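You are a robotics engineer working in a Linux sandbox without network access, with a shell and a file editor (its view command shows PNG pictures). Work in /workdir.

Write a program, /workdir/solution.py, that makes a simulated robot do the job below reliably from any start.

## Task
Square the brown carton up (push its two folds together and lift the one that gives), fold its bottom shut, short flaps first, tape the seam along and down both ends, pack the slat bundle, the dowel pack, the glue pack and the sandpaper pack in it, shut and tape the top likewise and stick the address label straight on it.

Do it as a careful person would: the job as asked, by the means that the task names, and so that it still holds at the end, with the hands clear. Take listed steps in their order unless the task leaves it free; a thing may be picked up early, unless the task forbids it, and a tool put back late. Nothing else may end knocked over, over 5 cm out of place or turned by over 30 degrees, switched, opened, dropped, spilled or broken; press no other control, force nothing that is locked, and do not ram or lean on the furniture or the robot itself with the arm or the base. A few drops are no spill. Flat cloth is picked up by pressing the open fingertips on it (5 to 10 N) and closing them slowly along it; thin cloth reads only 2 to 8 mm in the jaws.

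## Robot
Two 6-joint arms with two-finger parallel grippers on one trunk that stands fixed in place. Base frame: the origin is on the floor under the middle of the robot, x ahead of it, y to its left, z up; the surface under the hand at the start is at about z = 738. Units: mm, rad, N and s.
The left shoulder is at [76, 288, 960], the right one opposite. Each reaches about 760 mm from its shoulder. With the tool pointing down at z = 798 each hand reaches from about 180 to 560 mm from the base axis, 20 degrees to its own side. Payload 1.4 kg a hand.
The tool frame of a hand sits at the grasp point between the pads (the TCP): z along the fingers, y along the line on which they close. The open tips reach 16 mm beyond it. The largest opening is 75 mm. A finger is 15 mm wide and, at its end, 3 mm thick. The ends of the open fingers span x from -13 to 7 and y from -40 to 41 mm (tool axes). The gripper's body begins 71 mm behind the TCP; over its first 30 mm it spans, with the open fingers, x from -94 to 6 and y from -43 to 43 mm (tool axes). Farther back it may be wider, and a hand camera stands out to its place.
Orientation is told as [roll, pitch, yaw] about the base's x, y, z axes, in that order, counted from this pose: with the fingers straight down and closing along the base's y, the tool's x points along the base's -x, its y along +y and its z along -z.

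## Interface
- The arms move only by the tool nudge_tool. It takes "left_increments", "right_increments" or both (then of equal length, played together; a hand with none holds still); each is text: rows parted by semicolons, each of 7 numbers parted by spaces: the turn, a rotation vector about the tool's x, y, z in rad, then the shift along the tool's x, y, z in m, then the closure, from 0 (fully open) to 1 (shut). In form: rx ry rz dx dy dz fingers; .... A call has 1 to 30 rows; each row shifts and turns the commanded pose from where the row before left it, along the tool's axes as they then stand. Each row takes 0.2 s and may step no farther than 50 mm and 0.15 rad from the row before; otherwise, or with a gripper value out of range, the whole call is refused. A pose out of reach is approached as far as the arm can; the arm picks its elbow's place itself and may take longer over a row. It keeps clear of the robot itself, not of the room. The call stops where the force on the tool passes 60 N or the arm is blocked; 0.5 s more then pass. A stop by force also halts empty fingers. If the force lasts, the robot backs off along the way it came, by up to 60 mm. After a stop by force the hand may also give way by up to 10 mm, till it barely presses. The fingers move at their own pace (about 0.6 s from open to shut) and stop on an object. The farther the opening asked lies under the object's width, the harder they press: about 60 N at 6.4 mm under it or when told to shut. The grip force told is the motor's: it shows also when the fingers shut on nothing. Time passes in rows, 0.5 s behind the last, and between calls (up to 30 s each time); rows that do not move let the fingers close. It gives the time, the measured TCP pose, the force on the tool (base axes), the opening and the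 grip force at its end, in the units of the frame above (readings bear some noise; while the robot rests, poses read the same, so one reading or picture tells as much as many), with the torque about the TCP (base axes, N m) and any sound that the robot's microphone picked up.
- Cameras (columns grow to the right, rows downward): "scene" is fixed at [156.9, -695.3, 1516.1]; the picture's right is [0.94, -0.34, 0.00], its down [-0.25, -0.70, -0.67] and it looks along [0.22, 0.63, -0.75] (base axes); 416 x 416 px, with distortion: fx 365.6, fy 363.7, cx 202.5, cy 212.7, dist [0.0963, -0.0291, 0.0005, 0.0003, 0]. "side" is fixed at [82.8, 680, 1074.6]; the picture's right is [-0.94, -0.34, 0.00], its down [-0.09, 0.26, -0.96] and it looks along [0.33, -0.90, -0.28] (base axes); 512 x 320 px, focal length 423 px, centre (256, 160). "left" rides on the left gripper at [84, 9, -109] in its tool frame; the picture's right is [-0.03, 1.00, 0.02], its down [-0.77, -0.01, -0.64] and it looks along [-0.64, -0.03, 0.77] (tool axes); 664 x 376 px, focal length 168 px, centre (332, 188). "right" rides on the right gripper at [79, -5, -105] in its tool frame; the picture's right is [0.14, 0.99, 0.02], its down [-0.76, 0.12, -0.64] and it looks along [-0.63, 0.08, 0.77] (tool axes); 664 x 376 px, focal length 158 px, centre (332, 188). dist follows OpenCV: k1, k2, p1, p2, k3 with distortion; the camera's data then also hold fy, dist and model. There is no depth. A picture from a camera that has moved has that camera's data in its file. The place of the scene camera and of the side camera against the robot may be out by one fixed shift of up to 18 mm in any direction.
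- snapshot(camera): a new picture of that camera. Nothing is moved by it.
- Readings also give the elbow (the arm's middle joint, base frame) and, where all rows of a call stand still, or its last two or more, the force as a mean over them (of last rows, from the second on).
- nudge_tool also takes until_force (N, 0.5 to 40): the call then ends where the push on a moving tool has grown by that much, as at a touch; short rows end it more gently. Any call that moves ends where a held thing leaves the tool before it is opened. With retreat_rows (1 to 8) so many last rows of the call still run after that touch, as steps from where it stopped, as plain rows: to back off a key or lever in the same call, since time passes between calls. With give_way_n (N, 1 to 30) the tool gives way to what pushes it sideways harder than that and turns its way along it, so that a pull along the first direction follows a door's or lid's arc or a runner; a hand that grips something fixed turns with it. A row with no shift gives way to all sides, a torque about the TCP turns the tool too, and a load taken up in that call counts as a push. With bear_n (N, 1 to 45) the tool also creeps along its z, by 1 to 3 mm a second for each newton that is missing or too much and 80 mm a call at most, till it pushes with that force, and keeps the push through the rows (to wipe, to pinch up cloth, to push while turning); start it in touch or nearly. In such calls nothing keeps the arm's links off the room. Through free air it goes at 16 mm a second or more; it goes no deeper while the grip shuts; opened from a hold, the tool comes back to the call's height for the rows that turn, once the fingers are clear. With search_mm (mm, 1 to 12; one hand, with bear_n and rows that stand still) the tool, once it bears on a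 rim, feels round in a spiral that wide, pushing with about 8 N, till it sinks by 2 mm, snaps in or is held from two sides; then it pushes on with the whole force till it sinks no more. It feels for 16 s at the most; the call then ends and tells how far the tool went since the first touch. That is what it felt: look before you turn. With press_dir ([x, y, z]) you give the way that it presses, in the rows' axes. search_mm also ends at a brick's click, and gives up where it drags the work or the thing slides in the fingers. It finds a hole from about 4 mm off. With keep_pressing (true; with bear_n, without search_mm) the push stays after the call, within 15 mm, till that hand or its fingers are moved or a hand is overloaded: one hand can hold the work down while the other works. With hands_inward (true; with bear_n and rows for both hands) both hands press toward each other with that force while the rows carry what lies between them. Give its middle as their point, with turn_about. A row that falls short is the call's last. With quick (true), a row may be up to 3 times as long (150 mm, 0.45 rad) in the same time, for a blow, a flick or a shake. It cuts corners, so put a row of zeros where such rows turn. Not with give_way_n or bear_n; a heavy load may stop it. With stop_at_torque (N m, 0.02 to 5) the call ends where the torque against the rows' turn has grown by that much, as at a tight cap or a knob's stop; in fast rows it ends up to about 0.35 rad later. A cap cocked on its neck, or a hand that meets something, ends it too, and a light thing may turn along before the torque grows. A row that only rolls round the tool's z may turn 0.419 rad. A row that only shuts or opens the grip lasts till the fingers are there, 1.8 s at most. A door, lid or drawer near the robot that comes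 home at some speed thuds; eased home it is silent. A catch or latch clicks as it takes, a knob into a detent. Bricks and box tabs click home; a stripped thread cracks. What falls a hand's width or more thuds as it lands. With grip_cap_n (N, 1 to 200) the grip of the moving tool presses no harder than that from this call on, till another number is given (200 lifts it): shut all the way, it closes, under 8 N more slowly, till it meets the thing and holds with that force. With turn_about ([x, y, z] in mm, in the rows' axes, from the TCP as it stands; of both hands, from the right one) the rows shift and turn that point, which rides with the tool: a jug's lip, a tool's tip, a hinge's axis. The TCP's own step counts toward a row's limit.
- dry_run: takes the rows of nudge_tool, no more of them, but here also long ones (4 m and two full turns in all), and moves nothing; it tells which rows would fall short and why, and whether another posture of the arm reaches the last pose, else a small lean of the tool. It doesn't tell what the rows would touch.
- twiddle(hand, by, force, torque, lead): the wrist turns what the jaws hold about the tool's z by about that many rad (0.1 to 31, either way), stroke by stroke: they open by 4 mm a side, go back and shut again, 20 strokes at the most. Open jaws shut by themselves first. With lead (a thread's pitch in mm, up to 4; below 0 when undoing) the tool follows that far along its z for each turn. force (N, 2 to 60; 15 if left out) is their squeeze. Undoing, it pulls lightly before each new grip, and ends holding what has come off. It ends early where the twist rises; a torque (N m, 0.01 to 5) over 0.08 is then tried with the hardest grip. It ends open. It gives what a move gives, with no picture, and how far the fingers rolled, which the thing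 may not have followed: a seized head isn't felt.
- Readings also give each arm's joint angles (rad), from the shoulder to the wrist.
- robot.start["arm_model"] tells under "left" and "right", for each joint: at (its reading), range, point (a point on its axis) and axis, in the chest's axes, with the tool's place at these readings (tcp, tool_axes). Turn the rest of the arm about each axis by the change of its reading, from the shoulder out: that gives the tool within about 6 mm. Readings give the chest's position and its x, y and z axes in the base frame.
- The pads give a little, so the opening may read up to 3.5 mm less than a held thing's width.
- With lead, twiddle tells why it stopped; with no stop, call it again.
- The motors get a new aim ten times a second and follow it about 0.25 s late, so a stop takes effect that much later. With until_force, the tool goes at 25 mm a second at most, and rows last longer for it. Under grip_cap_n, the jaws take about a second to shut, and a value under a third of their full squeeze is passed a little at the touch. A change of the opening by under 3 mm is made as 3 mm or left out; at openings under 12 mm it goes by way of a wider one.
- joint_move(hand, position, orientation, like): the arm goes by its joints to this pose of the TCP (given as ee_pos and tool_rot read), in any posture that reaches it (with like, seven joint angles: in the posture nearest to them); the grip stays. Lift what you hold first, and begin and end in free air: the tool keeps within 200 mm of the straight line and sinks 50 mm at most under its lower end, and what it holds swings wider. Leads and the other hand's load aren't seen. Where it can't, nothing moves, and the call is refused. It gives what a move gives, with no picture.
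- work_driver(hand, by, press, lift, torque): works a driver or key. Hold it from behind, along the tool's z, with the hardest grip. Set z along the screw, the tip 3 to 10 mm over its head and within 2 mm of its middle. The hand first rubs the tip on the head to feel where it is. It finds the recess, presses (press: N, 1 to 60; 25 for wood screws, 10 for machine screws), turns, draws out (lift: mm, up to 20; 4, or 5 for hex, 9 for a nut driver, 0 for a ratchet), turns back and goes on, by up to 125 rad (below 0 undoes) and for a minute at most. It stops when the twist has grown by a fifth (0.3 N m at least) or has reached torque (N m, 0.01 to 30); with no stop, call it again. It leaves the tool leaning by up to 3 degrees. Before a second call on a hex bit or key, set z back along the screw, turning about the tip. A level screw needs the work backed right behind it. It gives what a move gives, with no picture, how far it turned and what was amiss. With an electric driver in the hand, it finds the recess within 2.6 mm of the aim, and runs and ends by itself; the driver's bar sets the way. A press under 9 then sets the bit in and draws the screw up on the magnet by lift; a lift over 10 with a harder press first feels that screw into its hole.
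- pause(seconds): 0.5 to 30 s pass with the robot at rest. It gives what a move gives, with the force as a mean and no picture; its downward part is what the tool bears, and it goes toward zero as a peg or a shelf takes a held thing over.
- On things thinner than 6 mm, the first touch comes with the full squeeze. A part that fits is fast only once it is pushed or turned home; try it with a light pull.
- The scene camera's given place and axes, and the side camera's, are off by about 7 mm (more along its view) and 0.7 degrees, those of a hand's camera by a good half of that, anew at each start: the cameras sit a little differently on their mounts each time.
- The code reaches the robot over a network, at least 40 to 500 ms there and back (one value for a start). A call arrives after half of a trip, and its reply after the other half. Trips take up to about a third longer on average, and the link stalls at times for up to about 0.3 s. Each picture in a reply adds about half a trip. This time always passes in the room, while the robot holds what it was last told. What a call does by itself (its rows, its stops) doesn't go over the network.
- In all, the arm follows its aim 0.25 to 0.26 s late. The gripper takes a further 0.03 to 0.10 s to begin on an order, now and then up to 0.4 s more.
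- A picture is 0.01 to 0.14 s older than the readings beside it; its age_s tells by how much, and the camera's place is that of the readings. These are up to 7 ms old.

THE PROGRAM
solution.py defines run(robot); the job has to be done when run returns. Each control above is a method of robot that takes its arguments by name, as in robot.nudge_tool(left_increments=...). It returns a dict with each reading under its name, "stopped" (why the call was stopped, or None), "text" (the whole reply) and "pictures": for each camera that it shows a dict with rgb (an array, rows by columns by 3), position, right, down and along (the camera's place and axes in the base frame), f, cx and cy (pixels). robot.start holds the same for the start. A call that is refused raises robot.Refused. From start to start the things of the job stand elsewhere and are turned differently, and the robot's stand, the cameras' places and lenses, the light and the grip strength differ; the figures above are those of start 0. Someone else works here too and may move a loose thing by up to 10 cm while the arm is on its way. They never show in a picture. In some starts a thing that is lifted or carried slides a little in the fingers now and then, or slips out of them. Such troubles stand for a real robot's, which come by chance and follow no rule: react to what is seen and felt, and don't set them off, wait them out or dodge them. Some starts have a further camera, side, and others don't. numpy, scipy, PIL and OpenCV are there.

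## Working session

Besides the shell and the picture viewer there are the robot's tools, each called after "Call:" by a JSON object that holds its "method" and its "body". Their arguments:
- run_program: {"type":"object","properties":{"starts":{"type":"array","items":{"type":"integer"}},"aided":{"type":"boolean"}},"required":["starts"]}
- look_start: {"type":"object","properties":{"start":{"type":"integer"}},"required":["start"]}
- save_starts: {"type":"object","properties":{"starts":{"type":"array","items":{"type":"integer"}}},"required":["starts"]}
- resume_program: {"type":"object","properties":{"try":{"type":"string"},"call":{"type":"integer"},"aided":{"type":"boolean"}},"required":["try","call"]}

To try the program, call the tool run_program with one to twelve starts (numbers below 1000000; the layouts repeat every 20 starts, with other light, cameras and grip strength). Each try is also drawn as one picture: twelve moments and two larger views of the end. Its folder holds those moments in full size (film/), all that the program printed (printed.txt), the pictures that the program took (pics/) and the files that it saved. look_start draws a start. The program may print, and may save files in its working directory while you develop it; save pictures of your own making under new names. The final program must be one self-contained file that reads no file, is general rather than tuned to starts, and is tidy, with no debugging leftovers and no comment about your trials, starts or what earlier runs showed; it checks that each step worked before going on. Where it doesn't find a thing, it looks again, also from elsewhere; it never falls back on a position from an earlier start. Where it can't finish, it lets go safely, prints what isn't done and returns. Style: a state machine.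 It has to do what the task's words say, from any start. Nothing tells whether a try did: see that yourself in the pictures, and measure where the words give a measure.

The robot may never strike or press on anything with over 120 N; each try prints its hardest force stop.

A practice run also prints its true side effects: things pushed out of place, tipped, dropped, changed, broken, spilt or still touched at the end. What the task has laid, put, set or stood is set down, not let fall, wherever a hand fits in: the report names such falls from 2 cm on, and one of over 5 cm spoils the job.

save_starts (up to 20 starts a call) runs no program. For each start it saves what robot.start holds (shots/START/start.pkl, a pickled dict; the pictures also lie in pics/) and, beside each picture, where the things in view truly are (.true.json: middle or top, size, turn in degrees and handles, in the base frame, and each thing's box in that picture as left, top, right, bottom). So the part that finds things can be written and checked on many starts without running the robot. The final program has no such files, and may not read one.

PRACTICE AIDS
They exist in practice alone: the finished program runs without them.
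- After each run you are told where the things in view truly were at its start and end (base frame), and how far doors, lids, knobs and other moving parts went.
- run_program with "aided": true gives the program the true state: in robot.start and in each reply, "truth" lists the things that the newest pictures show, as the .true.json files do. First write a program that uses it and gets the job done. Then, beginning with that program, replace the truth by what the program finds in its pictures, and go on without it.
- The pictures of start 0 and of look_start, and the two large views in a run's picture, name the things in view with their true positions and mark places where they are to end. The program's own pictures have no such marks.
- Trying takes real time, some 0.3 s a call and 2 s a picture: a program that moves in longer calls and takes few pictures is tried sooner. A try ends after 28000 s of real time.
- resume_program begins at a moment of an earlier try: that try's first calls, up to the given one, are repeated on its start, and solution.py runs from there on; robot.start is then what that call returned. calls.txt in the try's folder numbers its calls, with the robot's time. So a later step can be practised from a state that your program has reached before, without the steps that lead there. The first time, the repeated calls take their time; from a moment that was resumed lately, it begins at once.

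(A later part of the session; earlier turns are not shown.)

```bash
cd /workdir/dev; cat mk.sh hook.py fake.py
```

```text
#!/bin/bash
# mk.sh ["python settings"]  -> development build
cd /workdir/dev; cat kin.py body.py sight.py find.py things.py carton.py arms.py plan.py bench.py job.py hook.py > ../solution.py; [ -f extra.py ] && cat extra.py >> ../solution.py; echo "$1" >> ../solution.py; python3 -m py_compile ../solution.py

# ================= development harness
import pickle, time, traceback, sys
np.set_printoptions(precision=0, suppress=True, linewidth=200, floatmode='fixed', formatter={'float':lambda v:'%.0f'%v})
_out=open('out.txt','w')
def LOG(*a): _out.write(' '.join(map(str,a))+'\n'); _out.flush()
def show(c): return 'C(%.0f %.0f y%.0f p%.0f s%.0f|%.0f %.0f %.0f %.0f)'%(c.x,c.y,*np.degrees(c[3:10]))
def xyy(T): return '(%.0f %.0f y%.0f)'%(T[0,3],T[1,3],np.degrees(yaw_of(T)))
def dsc(R): z=R[:3,2]; return 'az%.0f tilt%.0f cam%s'%(np.degrees(math.atan2(z[1],z[0])),np.degrees(math.acos(np.clip(-z[2],-1,1))),R[:3,0]*10)
class Proxy:
    def __init__(s,r): s.r=r; s.n=0; s.start=r.start; s.Refused=r.Refused; s.truth={}; s.fresh={}; s.t=0
    def take(s,r):
        s.n+=1; s.t=r.get('time',s.t); return r
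    def snapshot(s,**k):
        r=s.take(s.r.snapshot(**k)); t={t['name'].replace('brown carton ',''):t for t in r.get('truth') or []}; s.truth.update(t); s.fresh.update(t); return r
    def nudge_tool(s,**k):
        r=s.take(s.r.nudge_tool(**k)); s.fresh={}
        extra=[l for l in r['text'].split('\n') if l and not l.startswith(('stops so','time','left_','right_','chest')) and 'joints allow' not in l]
        if extra: LOG('   >>',s.n,*[e[:150] for e in extra])
        return r
    def pause(s,**k): s.fresh={}; return s.take(s.r.pause(**k))
def true_carton(t,prior,top):
    A=[];B=[]; a=[v for v in (t.get('left wall',{}).get('now'),t.get('right wall',{}).get('now'),180-t['back wall']['now'] if 'back wall' in t else None) if v is not None]
    if not a: return None
    s,c=math.sin(rad(a[0])),math.cos(rad(a[0])); W=dict(front=(87*s,87*c,50.5),back=(-87*s,-87*c,50.5),left=(0,122,46.5),right=(0,-122,46.5))
    for n,(px,py,h) in W.items():
        for e,sg in(('top',1),('bottom',-1)):
            k='%s %s flap'%(n,e)
            if k in t: A.append([px,py,sg*h]); B.append(t[k]['pivot'])
        k=n+' wall' if n!='front' else 'brown carton'
        if k in t: A.append([px,py,0]); B.append(t[k]['centre'])
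    A=np.array(A,float);B=np.array(B,float)
    if len(A)<3 or np.linalg.svd(A-A.mean(0))[1][1]<20: return None
    R=Rotation.align_vectors(B-B.mean(0),A-A.mean(0))[0].as_matrix(); p=B.mean(0)-R@A.mean(0)
    top=top and R[2,2]>-.7; z=R[:,2]*(1 if top else -1); x=R[:,1]; lying=abs(z[2])<.7
    x=x*np.sign(np.cross(z,x)[2] if lying else x[:2]@(math.cos(prior.yaw),math.sin(prior.yaw))); M=np.column_stack([x,np.cross(z,x),z]).T@R
    b=M@(*W['back'][:2],0); fl=list(prior[6:10]); miss=[]
    for n,w in W.items():
        d=M@(*w[:2],0); side=(0 if d[0]>0 else 2) if n in('left','right') else (1 if d[1]>0 else 3); k='%s %s flap'%(n,'top' if top else 'bottom')
        if k in t: fl[side]=rad(t[k]['now'])
        else: miss.append(side)
    tilt=np.degrees(max(abs(x[2]),abs(z[2]) if lying else math.acos(min(z[2],1))))
    other=[round(v['now']) for k,v in t.items() if ('bottom' if top else 'top')+' flap' in k and abs(v['now']-90*top)>6]
    return Carton(p[0],p[1],prior.floor,math.atan2(x[1],x[0]),SQUARE*lying,math.atan(b[0]/b[1]),*fl,SQUARE*top),miss,('TILT %.0f '%tilt if tilt>4 else '')+('other %s'%other if other else '')
class Dev(Job):
    looks=[]
    def truth(s):
        r=s.arms.robot; return true_carton(r.fresh,s.carton,'bottom' in s.taped)
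    def see_carton(s,views,*a,**k):
        r=s.arms.robot; who=sys._getframe(1).f_code.co_name; prior=s.carton
        if FAKE: return True
        t=s.truth()
        if t is None and r.truth: r.snapshot(camera='scene'); t=s.truth()
        if SAVE: Dev.looks.append(dict(call=r.n,who=who,state=s.state,prior=tuple(prior),truth=t and tuple(t[0]),miss=t and t[1],note=t and t[2],views=[dict(v.__dict__,image=cv2.imencode('.png',np.uint8(np.exp(v.image)-7.5))[1],free=np.packbits(v.free)) for v in views]))
        if TRUE_CARTON:
            ok=t is not None
            if ok: s.carton=t[0]
            LOG('  ',r.n,who,show(s.carton),*(t[1:] if ok else ['NONE']))
        else:
            ok=Job.see_carton(s,views,*a,**k); LOG('  ',r.n,who,ok,show(s.carton),*([show(t[0]),t[2]] if t else []))
        return ok
    def see_thing(s,thing,views,reach):
        if FAKE: return True
        b=thing.pose; ok=Job.see_thing(s,thing,views,reach); t=s.arms.robot.fresh.get({'tape gun':'red tape gun','label':'address label'}.get(thing.name,thing.name))
        if SAVE: Dev.looks.append(dict(call=s.arms.robot.n,who='thing',name=thing.name,prior=b,half=thing.half,truth=t,views=[dict(v.__dict__,image=cv2.imencode('.png',np.uint8(np.exp(v.image)-7.5))[1],free=np.packbits(v.free)) for v in views]))
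        LOG('  ',s.arms.robot.n,'see',thing.name,len(views),ok,xyy(b),xyy(thing.pose),2*thing.half,*([np.array(t['centre']),t['yaw'],np.array(t['size'])] if t else [])); return ok
    def plan(s,options,scenes,purpose):
        t=time.process_time(); ways=Job.plan(s,options,scenes,purpose)
        LOG('  ',s.arms.robot.n,'plan',purpose,'%.0f'%LAST[0],*['%s %s'%(h[0],dsc(options[h].poses[w,1])) for h,w in ways.items()]); return ways
    def take_stock(s,views):
        if not FAKE: return Job.take_stock(s,views)
        s.table,th=pickle.load(open('/workdir/dev/found.pkl','rb'))[s.arms.robot.r.layout]; s.floor=s.table[2,3]+50
        for n,(p,h) in th.items(): k=s.things[n]=Thing(n); k.pose,k.half=p,h
        s.carton=Carton(0,0,s.floor,0,SQUARE,rad(88)).moved(s.things.pop('flat carton').pose)
LAST=[0]; _choose=choose
def choose(*a):
    r=_choose(*a); LAST[0]=r[0]; return r
def dump(job):
    d=dict(job.__dict__); d['arms']={k:v for k,v in job.arms.__dict__.items() if k!='robot'}; d['things']={n:t.__dict__ for n,t in job.things.items()}; d['packed']=[t.name for t in job.packed]; d['carton']=job.carton and tuple(job.carton); d['held']={}; d['views']=[]
    return pickle.dumps(d)
def PEEK(job,*cams):
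    if FAKE: return
    r=job.arms.robot
    for c in cams or ('scene',):
        try: r.snapshot(camera=c)
        except r.Refused: r.snapshot(camera='scene')
    t=job.truth(); LOG('     peek',r.n,*([show(t[0]),t[2]] if t else []),*[job.arms.tip(h)-(0,0,job.floor) for h in HANDS])
def run(robot):
    global FAKE
    FAKE=hasattr(robot,'layout'); r=Proxy(robot); states={}; Dev.looks=[]
    if RESUME:
        d=pickle.loads(pickle.load(open(RESUME[0]+'/states.pkl','rb'))[RESUME[1]]); r.start=d['arms']['reading']; job=Dev(r); a=job.arms; a.__dict__.update(d.pop('arms')); job.__dict__.update(d); r.n=RESUME[1]
        job.things={n:Thing(n) for n in d['things']}
        for n,t in job.things.items(): t.__dict__.update(d['things'][n])
        job.packed=[job.things[n] for n in d['packed']]; job.carton=Carton(*d['carton']); state=getattr(job,RESUME[2] or job.state)
        if FAKE: robot.T=dict(a.command); robot.start.update(a.reading)
    else: job=Dev(r); state=job.survey
    if FAKE: robot.job=job; job.arms.look=lambda h:None
    troubles=0; count={}
    try:
        while state:
            n=job.state=state.__name__; states.setdefault(r.n,dump(job)); count[n]=count.get(n,0)+1
            LOG('==',n,'call',r.n,'t %.0f cpu %.0f'%(r.t,time.process_time()))
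            if n==STOP[0] and len(job.taped)>=STOP[1] or count[n]>14: LOG('STOP',n); break
            try:
                state=state()
                if n=='choose_places': LOG('   floor %.1f'%job.floor,show(job.carton),*[k+xyy(T) for k,T in job.places.items()])
            except Trouble as e:
                LOG('TROUBLE',r.n,n,e,'%.0f'%LAST[0],[f.name for f in traceback.extract_tb(e.__traceback__)[2:]]); troubles+=1
                if job.carton: PEEK(job)
                if troubles>=TROUBLES: break
                job.let_go()
                if job.carton: job.inspect()
        else: LOG('DONE')
    except Exception: LOG('CRASH',traceback.format_exc()[-900:])
    pickle.dump(states,open('states.pkl','wb'))
    if SAVE and not FAKE: pickle.dump(Dev.looks,open('looks.pkl','wb'))
RESUME=None; STOP=('',0); TROUBLES=2; TRUE_CARTON=True; SAVE=True
"""kinematic stand-in: fake.py LAYOUT...  -> /tmp/fake/N/out.txt"""
import os; os.environ['OMP_NUM_THREADS']=os.environ['OPENBLAS_NUM_THREADS']='1'
import sys,pickle,importlib.util
sys.path.insert(0,'/workdir/dev')
from kin import *
from multiprocessing import Pool
class Fake:
    class Refused(Exception): pass
    def __init__(s,i):
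        s.layout=i; s.start=pickle.load(open(f'/workdir/shots/{i}/start.pkl','rb')); s.start.pop('pictures')
        s.T={h:frame(s.start[h+'_ee_pos'],Rotation.from_euler('xyz',s.start[h+'_tool_rot']).as_matrix()@DOWN) for h in HANDS}
    def rep(s,text=''):
        r=dict(s.start); r['text']=text
        for h in HANDS:
            r[h+'_ee_pos']=list(s.T[h][:3,3]); r[h+'_tool_rot']=list(Rotation.from_matrix(s.T[h][:3,:3]@DOWN).as_euler('xyz')); r[h+'_joint angles']=list(np.insert(joints_for(h,s.T[h])[0],2,0))
        return r
    def nudge_tool(s,**k):
        text=''; f=sys._getframe(); L={}
        while f: L[f.f_code.co_name]=f.f_locals; f=f.f_back
        for h in HANDS:
            for row in (k.get(h+'_increments') or '').split(';'):
                if row:
                    v=np.array(row.split(),float); s.T[h]=s.T[h]@frame(v[3:6]*1000,from_rotvec(v[:3])); q,m=joints_for(h,s.T[h])
                    assert np.linalg.norm(v[3:6])<.05 and np.linalg.norm(v[:3])<.15 and 0<=v[6]<=1
                    if m<.025: text='!! limit %s %s'%(h,np.round(q,2).tolist())
                    if 'grip' in L: s.start[h+'_gripper_width']=max(75*(1-v[6]),s.job.width_of(L['pick']['thing']) if 'pick' in L else 2.6 if 'pinch' in L else 0)
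        return s.rep(text)
    def pause(s,seconds): return s.rep()
def one(i):
    d='/tmp/fake/%d'%i; os.makedirs(d,exist_ok=True); os.chdir(d); cv2.setNumThreads(1)
    sp=importlib.util.spec_from_file_location('sol','/workdir/solution.py'); m=importlib.util.module_from_spec(sp); sp.loader.exec_module(m); m.TROUBLES=1
    m.run(Fake(i)); t=open('out.txt').read(); L=t.split('\n')
    print(i,[l for l in L if l.startswith('==')][-1],'lim',t.count('!!'),t[t.index('CRASH'):] if 'CRASH' in t else L[-2][:170],flush=True)
if __name__=='__main__': Pool(2,maxtasksperchild=1).map(one,[int(a) for a in sys.argv[1:]] or range(20),1)
```

```bash
cd /workdir/dev; cat kin.py body.py carton.py arms.py plan.py
```

```text
import itertools
import math
import re
from typing import NamedTuple

import numpy as np
import cv2
from scipy.spatial.distance import cdist
from scipy.spatial.transform import Rotation

# ---------------------------------------------------------------- geometry
HANDS = ("left", "right")
OTHER = {"left": "right", "right": "left"}
SIDE = {"left": 1.0, "right": -1.0}
DOWN = np.diag([-1.0, 1.0, -1.0])
EX, EY, EZ = np.eye(3)
rad = math.radians


def vec(*values):
    return np.array(values, float)


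def unit(v):
    v = np.asarray(v, float)
    return v / np.linalg.norm(v)


def turn(axis, angle):
    """Rotation matrix about an axis."""
    return cv2.Rodrigues(unit(axis) * float(angle))[0]


def from_rotvec(v):
    return cv2.Rodrigues(np.asarray(v, float))[0]


def to_rotvec(R):
    return Rotation.from_matrix(R).as_rotvec()


def frame(p, R=np.eye(3)):
    """4 x 4 poses from positions and rotations."""
    p, R = np.asarray(p, float), np.asarray(R, float)
    T = np.zeros(np.broadcast_shapes(p.shape[:-1], R.shape[:-2]) + (4, 4))
    T[..., :3, :3], T[..., :3, 3], T[..., 3, 3] = R, p, 1
    return T


def about(axis, angles):
    """Poses that are turned about the axis number 0, 1 or 2."""
    angles = np.asarray(angles, float)
    T = frame(np.zeros(angles.shape + (3,)))
    i, j = (axis + 1) % 3, (axis + 2) % 3
    T[..., i, i] = T[..., j, j] = np.cos(angles)
    T[..., j, i], T[..., i, j] = np.sin(angles), -np.sin(angles)
    return T


def placed(x, y, z, yaw=0.0):
    return frame(np.stack(np.broadcast_arrays(x, y, z), -1)) @ about(2, yaw)


def yaw_of(T):
    return np.arctan2(T[..., 1, 0], T[..., 0, 0])


def inverse(T):
    return np.linalg.inv(T)


def apply(T, points):
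    return np.asarray(points, float) @ T[:3, :3].T + T[:3, 3]


def shifted(T, by):
    return frame(by) @ T


def blend(A, B, s):
    """The pose a share s of the way from A to B."""
    return frame(A[:3, 3] + s * (B[:3, 3] - A[:3, 3]),
                 A[:3, :3] @ from_rotvec(s * to_rotvec(A[:3, :3].T @ B[:3, :3])))


def aim(fingers, camera):
    """Tool axes with the fingers along one direction and the camera's side toward another."""
    z = unit(fingers)
    x = unit(np.asarray(camera, float) - z * (z @ np.asarray(camera, float)))
    return np.column_stack([x, np.cross(z, x), z])


def apart(A, B):
    """How far two poses differ, in mm; a turn counts as it shows 120 mm from its axis."""
    return np.linalg.norm(A[:3, 3] - B[:3, 3]) + 120 * np.linalg.norm(to_rotvec(A[:3, :3].T @ B[:3, :3]))


def wrap(angle, period=2 * math.pi):
    return (angle + period / 2) % period - period / 2


# ---------------------------------------------------------------- arm kinematics
UPPER_ARM, FOREARM, FOREARM_BEND, WRIST_LINK = 264.0, 252.24, 0.2402, 73.9
WRIST_IN_TOOL = vec(-44.0, 0.0, -166.4)
JOINT_LOW = vec(-2.583, -1.536, 0.035, -1.536, 0.035, -2.059)
JOINT_HIGH = vec(3.019, 2.059, 3.054, 1.536, 3.107, 2.059)
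MIRROR = np.diag([1.0, -1.0, 1.0, 1.0])


def arm_points(hand, q):
    """Shoulder, elbow and the two wrist joints."""
    out = vec(math.cos(q[0]), -SIDE[hand] * math.sin(q[0]), 0)
    points = [vec(60, 300 * SIDE[hand], 960) + 20 * out]
    for length, lean in ((UPPER_ARM, q[1]), (FOREARM, q[1] + q[2] - FOREARM_BEND), (WRIST_LINK, q[1] + q[2] + q[3])):
        points.append(points[-1] + length * (math.sin(lean) * out + math.cos(lean) * EZ))
    return np.array(points)


def tool_pose(hand, q):
    R = turn(EZ, q[0]) @ turn(EY, q[1] + q[2] + q[3]) @ turn(EX, q[4] - math.pi / 2) @ turn(EZ, q[5])
    T = frame(arm_points("right", q)[3] - R @ WRIST_IN_TOOL, R)
    return MIRROR @ T @ MIRROR if hand == "left" else T


def joints_for(hand, T):
    """Joint angles for tool poses, and the room (rad) left to the nearest limit; below 0 is out of reach."""
    T = MIRROR @ T @ MIRROR if hand == "left" else np.asarray(T)
    w = T[..., :3, :3] @ WRIST_IN_TOOL + T[..., :3, 3] - (60, -300, 960)
    q1 = np.arctan2(w[..., 1], w[..., 0])
    c, s = np.cos(q1)[..., None], np.sin(q1)[..., None]
    out, across = c * T[..., 0, :3] + s * T[..., 1, :3], c * T[..., 1, :3] - s * T[..., 0, :3]
    lean = np.arctan2(out[..., 2], T[..., 2, 2]) % (2 * math.pi)
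    q5 = np.arccos(np.clip(across[..., 2], -1, 1))
    q6 = np.arctan2(across[..., 0], across[..., 1])
    r = np.hypot(w[..., 0], w[..., 1]) - 20 - WRIST_LINK * np.sin(lean)
    z = w[..., 2] - WRIST_LINK * np.cos(lean)
    cos_bend = (r * r + z * z - UPPER_ARM ** 2 - FOREARM ** 2) / (2 * UPPER_ARM * FOREARM)
    bend = np.arccos(np.clip(cos_bend, -1, 1))
    q2 = np.arctan2(r, z) - np.arctan2(FOREARM * np.sin(bend), UPPER_ARM + FOREARM * np.cos(bend))
    q3 = bend + FOREARM_BEND
    q = np.stack([q1, q2, q3, lean - q2 - q3, q5, q6], -1)
    return q, np.minimum(2.0 * (0.99 - cos_bend), np.minimum(q - JOINT_LOW, JOINT_HIGH - q).min(-1))


JOINT_STIFFNESS = vec(80, 80, 80, 10, 10, 10)       # N m / rad


def jacobian(hand, q, point):
    """How a point of the tool (m) and the tool's turn (rad) follow the joints."""
    T = tool_pose(hand, q)
    J = np.zeros((6, 6))
    for j in range(6):
        Tj = tool_pose(hand, q + 1e-5 * np.eye(6)[j])
        W = (Tj[:3, :3] @ T[:3, :3].T) / 1e-5
        J[:, j] = [*((apply(Tj, point) - apply(T, point)) / 1e-2), W[2, 1], W[0, 2], W[1, 0]]
    return J


def leaning(hand, T, force, point=(0, 0, 0), torque=(0, 0, 0)):
    """The command with which the soft arm stands at T while it exerts a force at a point of the tool."""
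    q = joints_for(hand, T)[0]
    return tool_pose(hand, q + jacobian(hand, q, point).T @ np.r_[force, torque] / JOINT_STIFFNESS)


# ---------------------------------------------------------------- the robot's shape
def _rod(a, b, r0, r1, n):
    return [[*(np.array(a) + (np.array(b) - a) * s), r0 + (r1 - r0) * s] for s in np.linspace(0, 1, n)]


# Balls (x, y, z, radius) in tool axes. Those of a finger are for shut jaws, on the side of +y.
FINGER_BALLS = np.array([[-3, 0, 10, 6], [-5, 1, -4, 9], [-6, 3, -22, 12], [-28, 3, -24, 11], [-10, 6, -46, 17],
                         [-38, 6, -48, 16], [-62, 6, -56, 13]], float)
HAND_BALLS = np.array([[x, y, -86, 22] for x in (-12, -44, -76) for y in (-25, 25)]
                      + _rod((-44, 0, -115), (-44, 0, -175), 34, 38, 3)
                      + _rod((5, 0, -135), (55, 0, -128), 12, 12, 3) + [[84, 0, -114, 24]], float)
NO_BALLS = np.zeros((0, 4))
TRUNK = [(frame((45, 0, 426)), vec(122, 442, 426)), (frame((-40, 0, 1300)), vec(45, 45, 450))]


def arm_balls(hand, q, opening, carried=NO_BALLS):
    """Balls that cover an arm, for many postures at once: (postures, balls, 4)."""
    q = np.atleast_2d(q)
    zero = np.zeros(len(q))
    out = np.stack([np.cos(q[:, 0]), np.sin(q[:, 0]), zero], 1)
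    across = np.stack([-out[:, 1], out[:, 0], zero], 1)
    along = lambda lean: np.sin(lean)[:, None] * out + np.cos(lean)[:, None] * EZ
    shoulder = vec(60, -300, 960) + 20 * out
    elbow = shoulder + UPPER_ARM * along(q[:, 1])
    knee = elbow + 75 * along(q[:, 1] + q[:, 2] - 0.9)
    wrist = elbow + FOREARM * along(q[:, 1] + q[:, 2] - FOREARM_BEND)
    lean = q[:, 1:4].sum(1)
    link, x0 = along(lean), along(lean + math.pi / 2)
    c5, s5, c6, s6 = (f(q[:, j:j + 1]) for j in (4, 5) for f in (np.cos, np.sin))
    y0, z = s5 * across - c5 * link, c5 * across + s5 * link
    axes = np.stack([c6 * x0 + s6 * y0, c6 * y0 - s6 * x0, z], 1)
    finger = FINGER_BALLS + (0, opening / 2, 0, 0)
    local = np.vstack([carried, finger, finger * (1, -1, 1, 1), HAND_BALLS])
    places = [(wrist + WRIST_LINK * link)[:, None] + (local[:, :3] - WRIST_IN_TOOL) @ axes]
    radii = [local[:, 3]]
    for a, b, n, r in ((wrist + WRIST_LINK * link - 58 * x0, wrist, 2, 42), (wrist, knee, 5, 36), (elbow, shoulder, 6, 42)):
        places.append(a[:, None] + (b - a)[:, None] * np.linspace(0, 1, n)[None, :, None])
        radii.append(np.full(n, float(r)))
    places = np.concatenate(places, 1) * (1, -SIDE[hand], 1)
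    return np.concatenate([places, np.broadcast_to(np.concatenate(radii)[None, :, None], places.shape[:2] + (1,))], 2)


def gap_to_box(balls, pose, half):
    """Distance of each ball from a box; below 0 inside it."""
    d = np.abs((balls[..., :3] - pose[:3, 3]) @ pose[:3, :3]) - half
    return np.linalg.norm(np.maximum(d, 0), axis=-1) + np.minimum(d.max(-1), 0) - balls[..., 3]


def gap_between(a, b):
    """Least distance between two sets of balls, for each posture."""
    d = np.linalg.norm(a[:, :, None, :3] - b[:, None, :, :3], axis=-1) - a[:, :, None, 3] - b[:, None, :, 3]
    return d.min((1, 2))


def gap_to_self(hand, balls):
    """Least distance of an arm from the trunk, and of its hand from its own upper arm."""
    foot = np.broadcast_to(vec(60, 300 * SIDE[hand], 900, 55), (len(balls), 1, 4))
    own = gap_between(balls[:, :-13], np.concatenate([balls[:, -6:], foot], 1))
    return np.min([own] + [gap_to_box(balls[:, :-3], *box).min(1) for box in TRUNK], 0)


def find_path(start, goal, gap, margin=35.0):
    """Postures from start to goal that keep clear, by two trees that grow toward each other; None if there is none."""
    low, high = JOINT_LOW + (0, 0, 0.4, 0.03, 0.2, 0.03), JOINT_HIGH - (0, 0, 0.03, 0.03, 0.2, 0.03)
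    ends = np.array([start, goal])
    end_gaps = np.minimum(gap(ends) - 3, margin)

    def free(a, b):
        q = np.linspace(a, b, int(np.abs(a - b).max() / 0.03) + 2)
        from_ends = np.abs(q[:, None] - ends).max(-1)
        return (gap(q) >= np.minimum(margin, (end_gaps + 70 * from_ends).min(1))).all()

    path = [start, goal] if free(start, goal) else None
    trees, rng = ([[start]], [[goal]]), np.random.default_rng(0)
    for attempt in range(3000):
        if path:
            break
        tree, other = trees[attempt % 2], trees[1 - attempt % 2]
        q = np.clip(start + rng.random() * (goal - start) + rng.normal(size=6) * rng.uniform(0.1, 0.9), low, high)
        branch = min(tree, key=lambda b: np.abs(b[-1] - q).sum())
        q = branch[-1] + (q - branch[-1]) * min(1.0, 0.5 / np.abs(q - branch[-1]).max())
        if free(branch[-1], q):
            tree.append(branch + [q])
            meet = min(other, key=lambda b: np.abs(b[-1] - q).sum())
            if free(q, meet[-1]):
                path = (tree[-1] + meet[::-1])[::1 if attempt % 2 == 0 else -1]
    if path and len(path) > 2:
        path = [q for a, b in zip(path, path[1:]) for q in np.linspace(a, b, 4, endpoint=False)] + [goal]
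        for _ in range(60):
            i, j = sorted(rng.choice(len(path), 2, replace=False))
            if free(path[i], path[j]):
                path[i:j + 1] = np.linspace(path[i], path[j], j - i + 1)
    return path


# ---------------------------------------------------------------- the carton
SQUARE = math.pi / 2
REACH_OF_WALL, HINGE_HEIGHT, FLAP, TOP = (122.0, 87.0), (46.5, 50.5), 86.0, 52.5


class Carton(NamedTuple):
    """Its x runs along the seam and its z toward the end in work. That end points up, or sideways at a square pitch.

    The sides are numbered round z from +x, so 0 and 2 bear the short flaps. A flap's angle grows as it is folded in."""
    x: float
    y: float
    floor: float
    yaw: float
    pitch: float = 0.0
    shear: float = 0.0
    flap0: float = 0.0
    flap1: float = 0.0
    flap2: float = 0.0
    flap3: float = 0.0
    other_flaps: float = 0.0

    def angle(self, side):
        return self[6 + side]

    def folded(self, sides, angle):
        return self._replace(**{f"flap{side}": angle for side in sides})

    def moved(self, place):
        return self._replace(x=place[..., 0, 3], y=place[..., 1, 3], yaw=yaw_of(place))

    def place(self):
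        return placed(self.x, self.y, self.floor, self.yaw)

    def pose(self):
        height = ((REACH_OF_WALL[1] * np.cos(self.shear) + 2) * np.abs(np.sin(self.pitch))
                  + (TOP + (FLAP - 2) * np.cos(self.other_flaps)) * np.cos(self.pitch))
        return placed(self.x, self.y, self.floor + height, self.yaw) @ about(0, self.pitch)

    def hinge(self, side, angle=0.0):
        """The pose of a flap at this angle: x out of its outer face, z from the middle of the hinge to its edge."""
        reach, height = REACH_OF_WALL[side % 2], HINGE_HEIGHT[side % 2]
        wall = (placed(reach * np.sin(self.shear), reach * np.cos(self.shear), height, SQUARE) if side % 2
                else placed(reach, 0, height, -self.shear))
        return self.pose() @ about(2, math.pi * (side // 2)) @ wall @ about(1, -angle)

    def boxes(self, without=()):
        boxes = []
        for side in range(4):
            hinge, width, height = self.hinge(side), REACH_OF_WALL[1 - side % 2], HINGE_HEIGHT[side % 2]
            flap = vec(2, width - 4, FLAP / 2)
            boxes += [(hinge @ placed(0, 0, -height), vec(2, width, height)),
                      (hinge @ placed(0, 0, -2 * height) @ about(1, self.other_flaps) @ placed(0, 0, -FLAP / 2), flap)]
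            if side not in without:
                boxes.append((hinge @ about(1, -self.angle(side)) @ placed(0, 0, FLAP / 2), flap))
        return boxes


# ---------------------------------------------------------------- moving the arms
TIP = vec(-3, 0, 16)                    # the end of the shut fingers, in tool axes
CAMERA = frame((82, 0, -107), aim((-0.64, 0, 0.77), EY))
WIDEST = 75.0


class Trouble(Exception):
    """A step didn't work."""


class Arms:
    """Both arms. Poses are true ones: the errors of the motors' readings are taken out here."""

    def __init__(self, robot):
        self.robot, self.reading, self.heard = robot, robot.start, []
        self.errors = {h: 0 * ERROR_SPREAD for h in HANDS}
        self.opening = {h: WIDEST for h in HANDS}
        self.carried = {h: NO_BALLS for h in HANDS}
        self.weight = {h: (0.0, TIP) for h in HANDS}
        self.command = {h: self.read_pose(h) for h in HANDS}
        self.aimed = {h: self.pose(h) for h in HANDS}

    def read_pose(self, hand):
        return frame(self.reading[hand + "_ee_pos"], Rotation.from_euler("xyz", self.reading[hand + "_tool_rot"]).as_matrix() @ DOWN)

    def read_joints(self, hand):
        return np.delete(self.reading[hand + "_joint angles"], 2)

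    def joints(self, hand):
        q = self.read_joints(hand)
        strain = np.clip(q - joints_for(hand, self.command[hand])[0], -0.5, 0.5)
        return q + sag(q) + self.errors[hand][:6] + JOINT_FLEX * JOINT_STIFFNESS * strain

    def pose(self, hand):
        return shifted(tool_pose(hand, self.joints(hand)), self.errors[hand][12:])

    def tip(self, hand):
        return apply(self.pose(hand), TIP)

    def width(self, hand):
        return self.reading[hand + "_gripper_width"]

    def balls(self, hand):
        return arm_balls(hand, self.joints(hand), self.width(hand), self.carried[hand]) + (*self.errors[hand][12:], 0)

    def motor_pose(self, hand, T):
        """What the motors are told so that the loaded arm comes to a true pose."""
        q = joints_for(hand, shifted(T, -self.errors[hand][12:]))[0]
        weight, centre = self.weight[hand]
        if weight:
            q = q + jacobian(hand, q, centre)[2] * weight * (1 / JOINT_STIFFNESS + JOINT_FLEX)
        return tool_pose(hand, np.clip(q - sag(q) - self.errors[hand][:6], JOINT_LOW + (0, 0, 0.3, 0.02, 0, 0.02), JOINT_HIGH - 0.02))

    def move(self, paths, step=30.0, rows=1):
        """Moves the hands together through their poses, by at most step mm in a row."""
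        paths = {h: np.reshape(path, (-1, 4, 4)) for h, path in paths.items()}
        tracks = {h: [self.command[h]] for h in paths}
        for i in range(max(map(len, paths.values()))):
            legs = {h: (tracks[h][-1], self.motor_pose(h, path[min(i, len(path) - 1)])) for h, path in paths.items()}
            changes = [inverse(A) @ B for A, B in legs.values()]
            n = math.ceil(max([rows] + [np.linalg.norm(D[:3, 3]) / step for D in changes]
                              + [np.linalg.norm(to_rotvec(D[:3, :3])) / 0.13 for D in changes]))
            for h, (A, B) in legs.items():
                tracks[h] += [blend(A, B, (k + 1) / n) for k in range(n)]
        self.aimed.update({h: path[-1] for h, path in paths.items()})
        for first in range(0, len(tracks[h]) - 1, 30):
            self.play({h: track[first:first + 31] for h, track in tracks.items()})

    def play(self, tracks, **settings):
        rows = {}
        for h, track in tracks.items():
            changes = [inverse(A) @ B for A, B in zip(track, track[1:])]
            rows[h + "_increments"] = ";".join(" ".join(f"{v:.7f}" for v in (
                *to_rotvec(D[:3, :3]), *D[:3, 3] / 1000, 1 - self.opening[h] / WIDEST)) for D in changes)
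        self.reading = self.robot.nudge_tool(**rows, **settings)
        self.command.update({h: track[-1] for h, track in tracks.items()})
        self.heard += re.findall(r"\w+", " ".join(re.findall(r"heard:(.*)", self.reading["text"])))
        if self.reading["stopped"] or "out of reach" in self.reading["text"]:
            for h in tracks:
                self.command[h] = self.read_pose(h)
                self.aimed[h] = self.pose(h)
            raise Trouble(f"the move ended early: {self.reading['stopped'] or 'out of reach'}")

    def grip(self, hand, opening, force=200):
        if opening != self.opening[hand]:
            self.opening[hand] = opening
            self.play({hand: [self.command[hand]] * 3}, grip_cap_n=force)

    def wait(self, seconds):
        self.reading = self.robot.pause(seconds=seconds)

    def route(self, hand, goal, boxes, alone=False):
        """Poses that lead to a goal, clear of the boxes and of the other arm."""
        other = self.balls(OTHER[hand])

        def gap(q):
            balls = arm_balls(hand, q, self.width(hand), self.carried[hand])
            return np.min([gap_to_self(hand, balls), gap_between(balls, other) + (1000 if alone else -10)]
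                          + [gap_to_box(balls, *box).min(1) for box in boxes], 0)

        path = find_path(joints_for(hand, self.aimed[hand])[0], joints_for(hand, goal)[0], gap)
        if path is None:
            raise Trouble(f"the {hand} arm finds no free way")
        way = np.r_[0, np.cumsum(np.abs(np.diff(path, axis=0) * (1.4, 1.4, 1.2, 1, 1, 1)).max(1) + 1e-9)]
        shares = np.linspace(0, way[-1], int(way[-1] / 0.085) + 2)[1:]
        return [tool_pose(hand, q) for q in np.column_stack([np.interp(shares, way, angles) for angles in np.transpose(path)])]

    def travel(self, hand, goal, boxes):
        self.move({hand: self.route(hand, goal, boxes)}, step=45)
        if np.linalg.norm(self.tip(hand) - apply(goal, TIP)) > 30:
            raise Trouble(f"the {hand} arm met something on its way")

    def look(self, hand):
        picture = self.robot.snapshot(camera=hand)["pictures"][hand]
        view = View(hand, picture, self.read_pose(hand), {h: self.joints(h) - self.errors[h][:6] for h in HANDS},
                    {h: self.width(h) for h in HANDS})
        return view.place(self.errors, self.carried)


# ---------------------------------------------------------------- choosing how to hold the hands
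TURNS = np.array([turn(EZ, heading) @ turn(EY, -rad(tilt)) @ DOWN @ turn(EZ, rad(roll)) for tilt in range(0, 100, 10)
                  for heading in np.linspace(0, 2 * math.pi, max(1, int(30 * math.sin(rad(tilt)))), endpoint=False)
                  for roll in range(0, 360, 15)])
AMPLE, ENOUGH = 25.0, 8.0               # ratings: hundredths of a rad from the joints' limits, or mm of room


class Options(NamedTuple):
    """Ways for one hand to go through the stages of a move."""
    poses: np.ndarray                   # (ways, stages, 4, 4)
    opening: float = 0.0
    carried: np.ndarray = NO_BALLS
    touching: int = 2                   # so many of a finger's balls, from its tip on, may touch things
    liking: np.ndarray = 0.0


def tips_at(points, turns):
    """Tool poses that put the fingertips at each of the points, with each of the turns."""
    return frame(np.asarray(points, float) - (turns @ TIP)[..., None, :], turns[..., None, :, :])


def rate(hand, options, scenes):
    """How much room each way leaves; scenes holds the boxes that stand about at each stage."""
    q, margin = joints_for(hand, options.poses)
    score = np.minimum(100 * margin.min(1), AMPLE)
    tips = [len(options.carried) + first + k for first in (0, len(FINGER_BALLS)) for k in range(options.touching)]
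    for stage, boxes in enumerate(scenes):
        alive = np.flatnonzero(score > 0)
        if len(alive):
            balls = arm_balls(hand, q[alive, stage], options.opening, options.carried)
            solid = np.delete(balls, tips, 1)
            score[alive] = np.min([score[alive], gap_to_self(hand, balls) - 5]
                                  + [2 * gap_to_box(solid, *box).min(1) + ENOUGH for box in boxes], 0)
    return score + (score >= ENOUGH) * (3 * np.minimum(margin.min(1), 0.6) + options.liking - np.min(options.liking))


def sweep(hand, options, ways):
    """The arm's balls in these ways: (stages, ways, balls, 4)."""
    return np.array([arm_balls(hand, q, options.opening, options.carried)
                     for q in joints_for(hand, options.poses[ways])[0].swapaxes(0, 1)])


def choose(options, scenes):
    """The best way for each of one or two hands that work at once, and the rating of that choice."""
    scores = {h: rate(h, o, scenes) for h, o in options.items()}
    best = min(s.max() for s in scores.values()), {h: s.argmax() for h, s in scores.items()}
    if len(options) == 1 or best[0] < ENOUGH:
        return best
    rng, found = np.random.default_rng(0), []
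    ways = {h: np.argsort(-s - 12 * rng.random(len(s)) * (s >= ENOUGH))[:min(150, (s >= ENOUGH).sum())] for h, s in scores.items()}
    balls = {h: sweep(h, options[h], ways[h]) for h in HANDS}
    for attempt in range(4):
        now = {h: rng.integers(len(ways[h])) if attempt else scores[h][ways[h]].argmax() for h in HANDS}
        for h in (HANDS * 2)[attempt % 2:][:3]:
            other = OTHER[h]
            gap = np.min([gap_between(a, b[now[other], None]) for a, b in zip(balls[h], balls[other])], 0) - 10
            own, others = scores[h][ways[h]], scores[other][ways[other][now[other]]]
            least = np.minimum(gap, np.minimum(own, others))
            merit = np.minimum(least, AMPLE) + 0.05 * np.minimum(gap, 50) + 0.2 * (own + others)
            now[h] = merit.argmax()
        found.append((merit.max(), least[now[h]], {h: ways[h][now[h]] for h in HANDS}))
    return max(found, key=lambda f: f[0])[1:]


def viewpoints(target, distances, count=4000):
    """Tool poses from which the hand's camera sees a target past the fingers."""
    rng = np.random.default_rng(0)
    spread = lambda low, high: np.radians(rng.uniform(low, high, count))
    return (frame(target) @ about(2, spread(0, 360)) @ about(1, spread(115, 160)) @ placed(0, 0, -rng.uniform(*distances, count))
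            @ about(2, spread(0, 360)) @ about(0, spread(-24, -14)) @ about(1, spread(-28, 28)) @ inverse(CAMERA))
```

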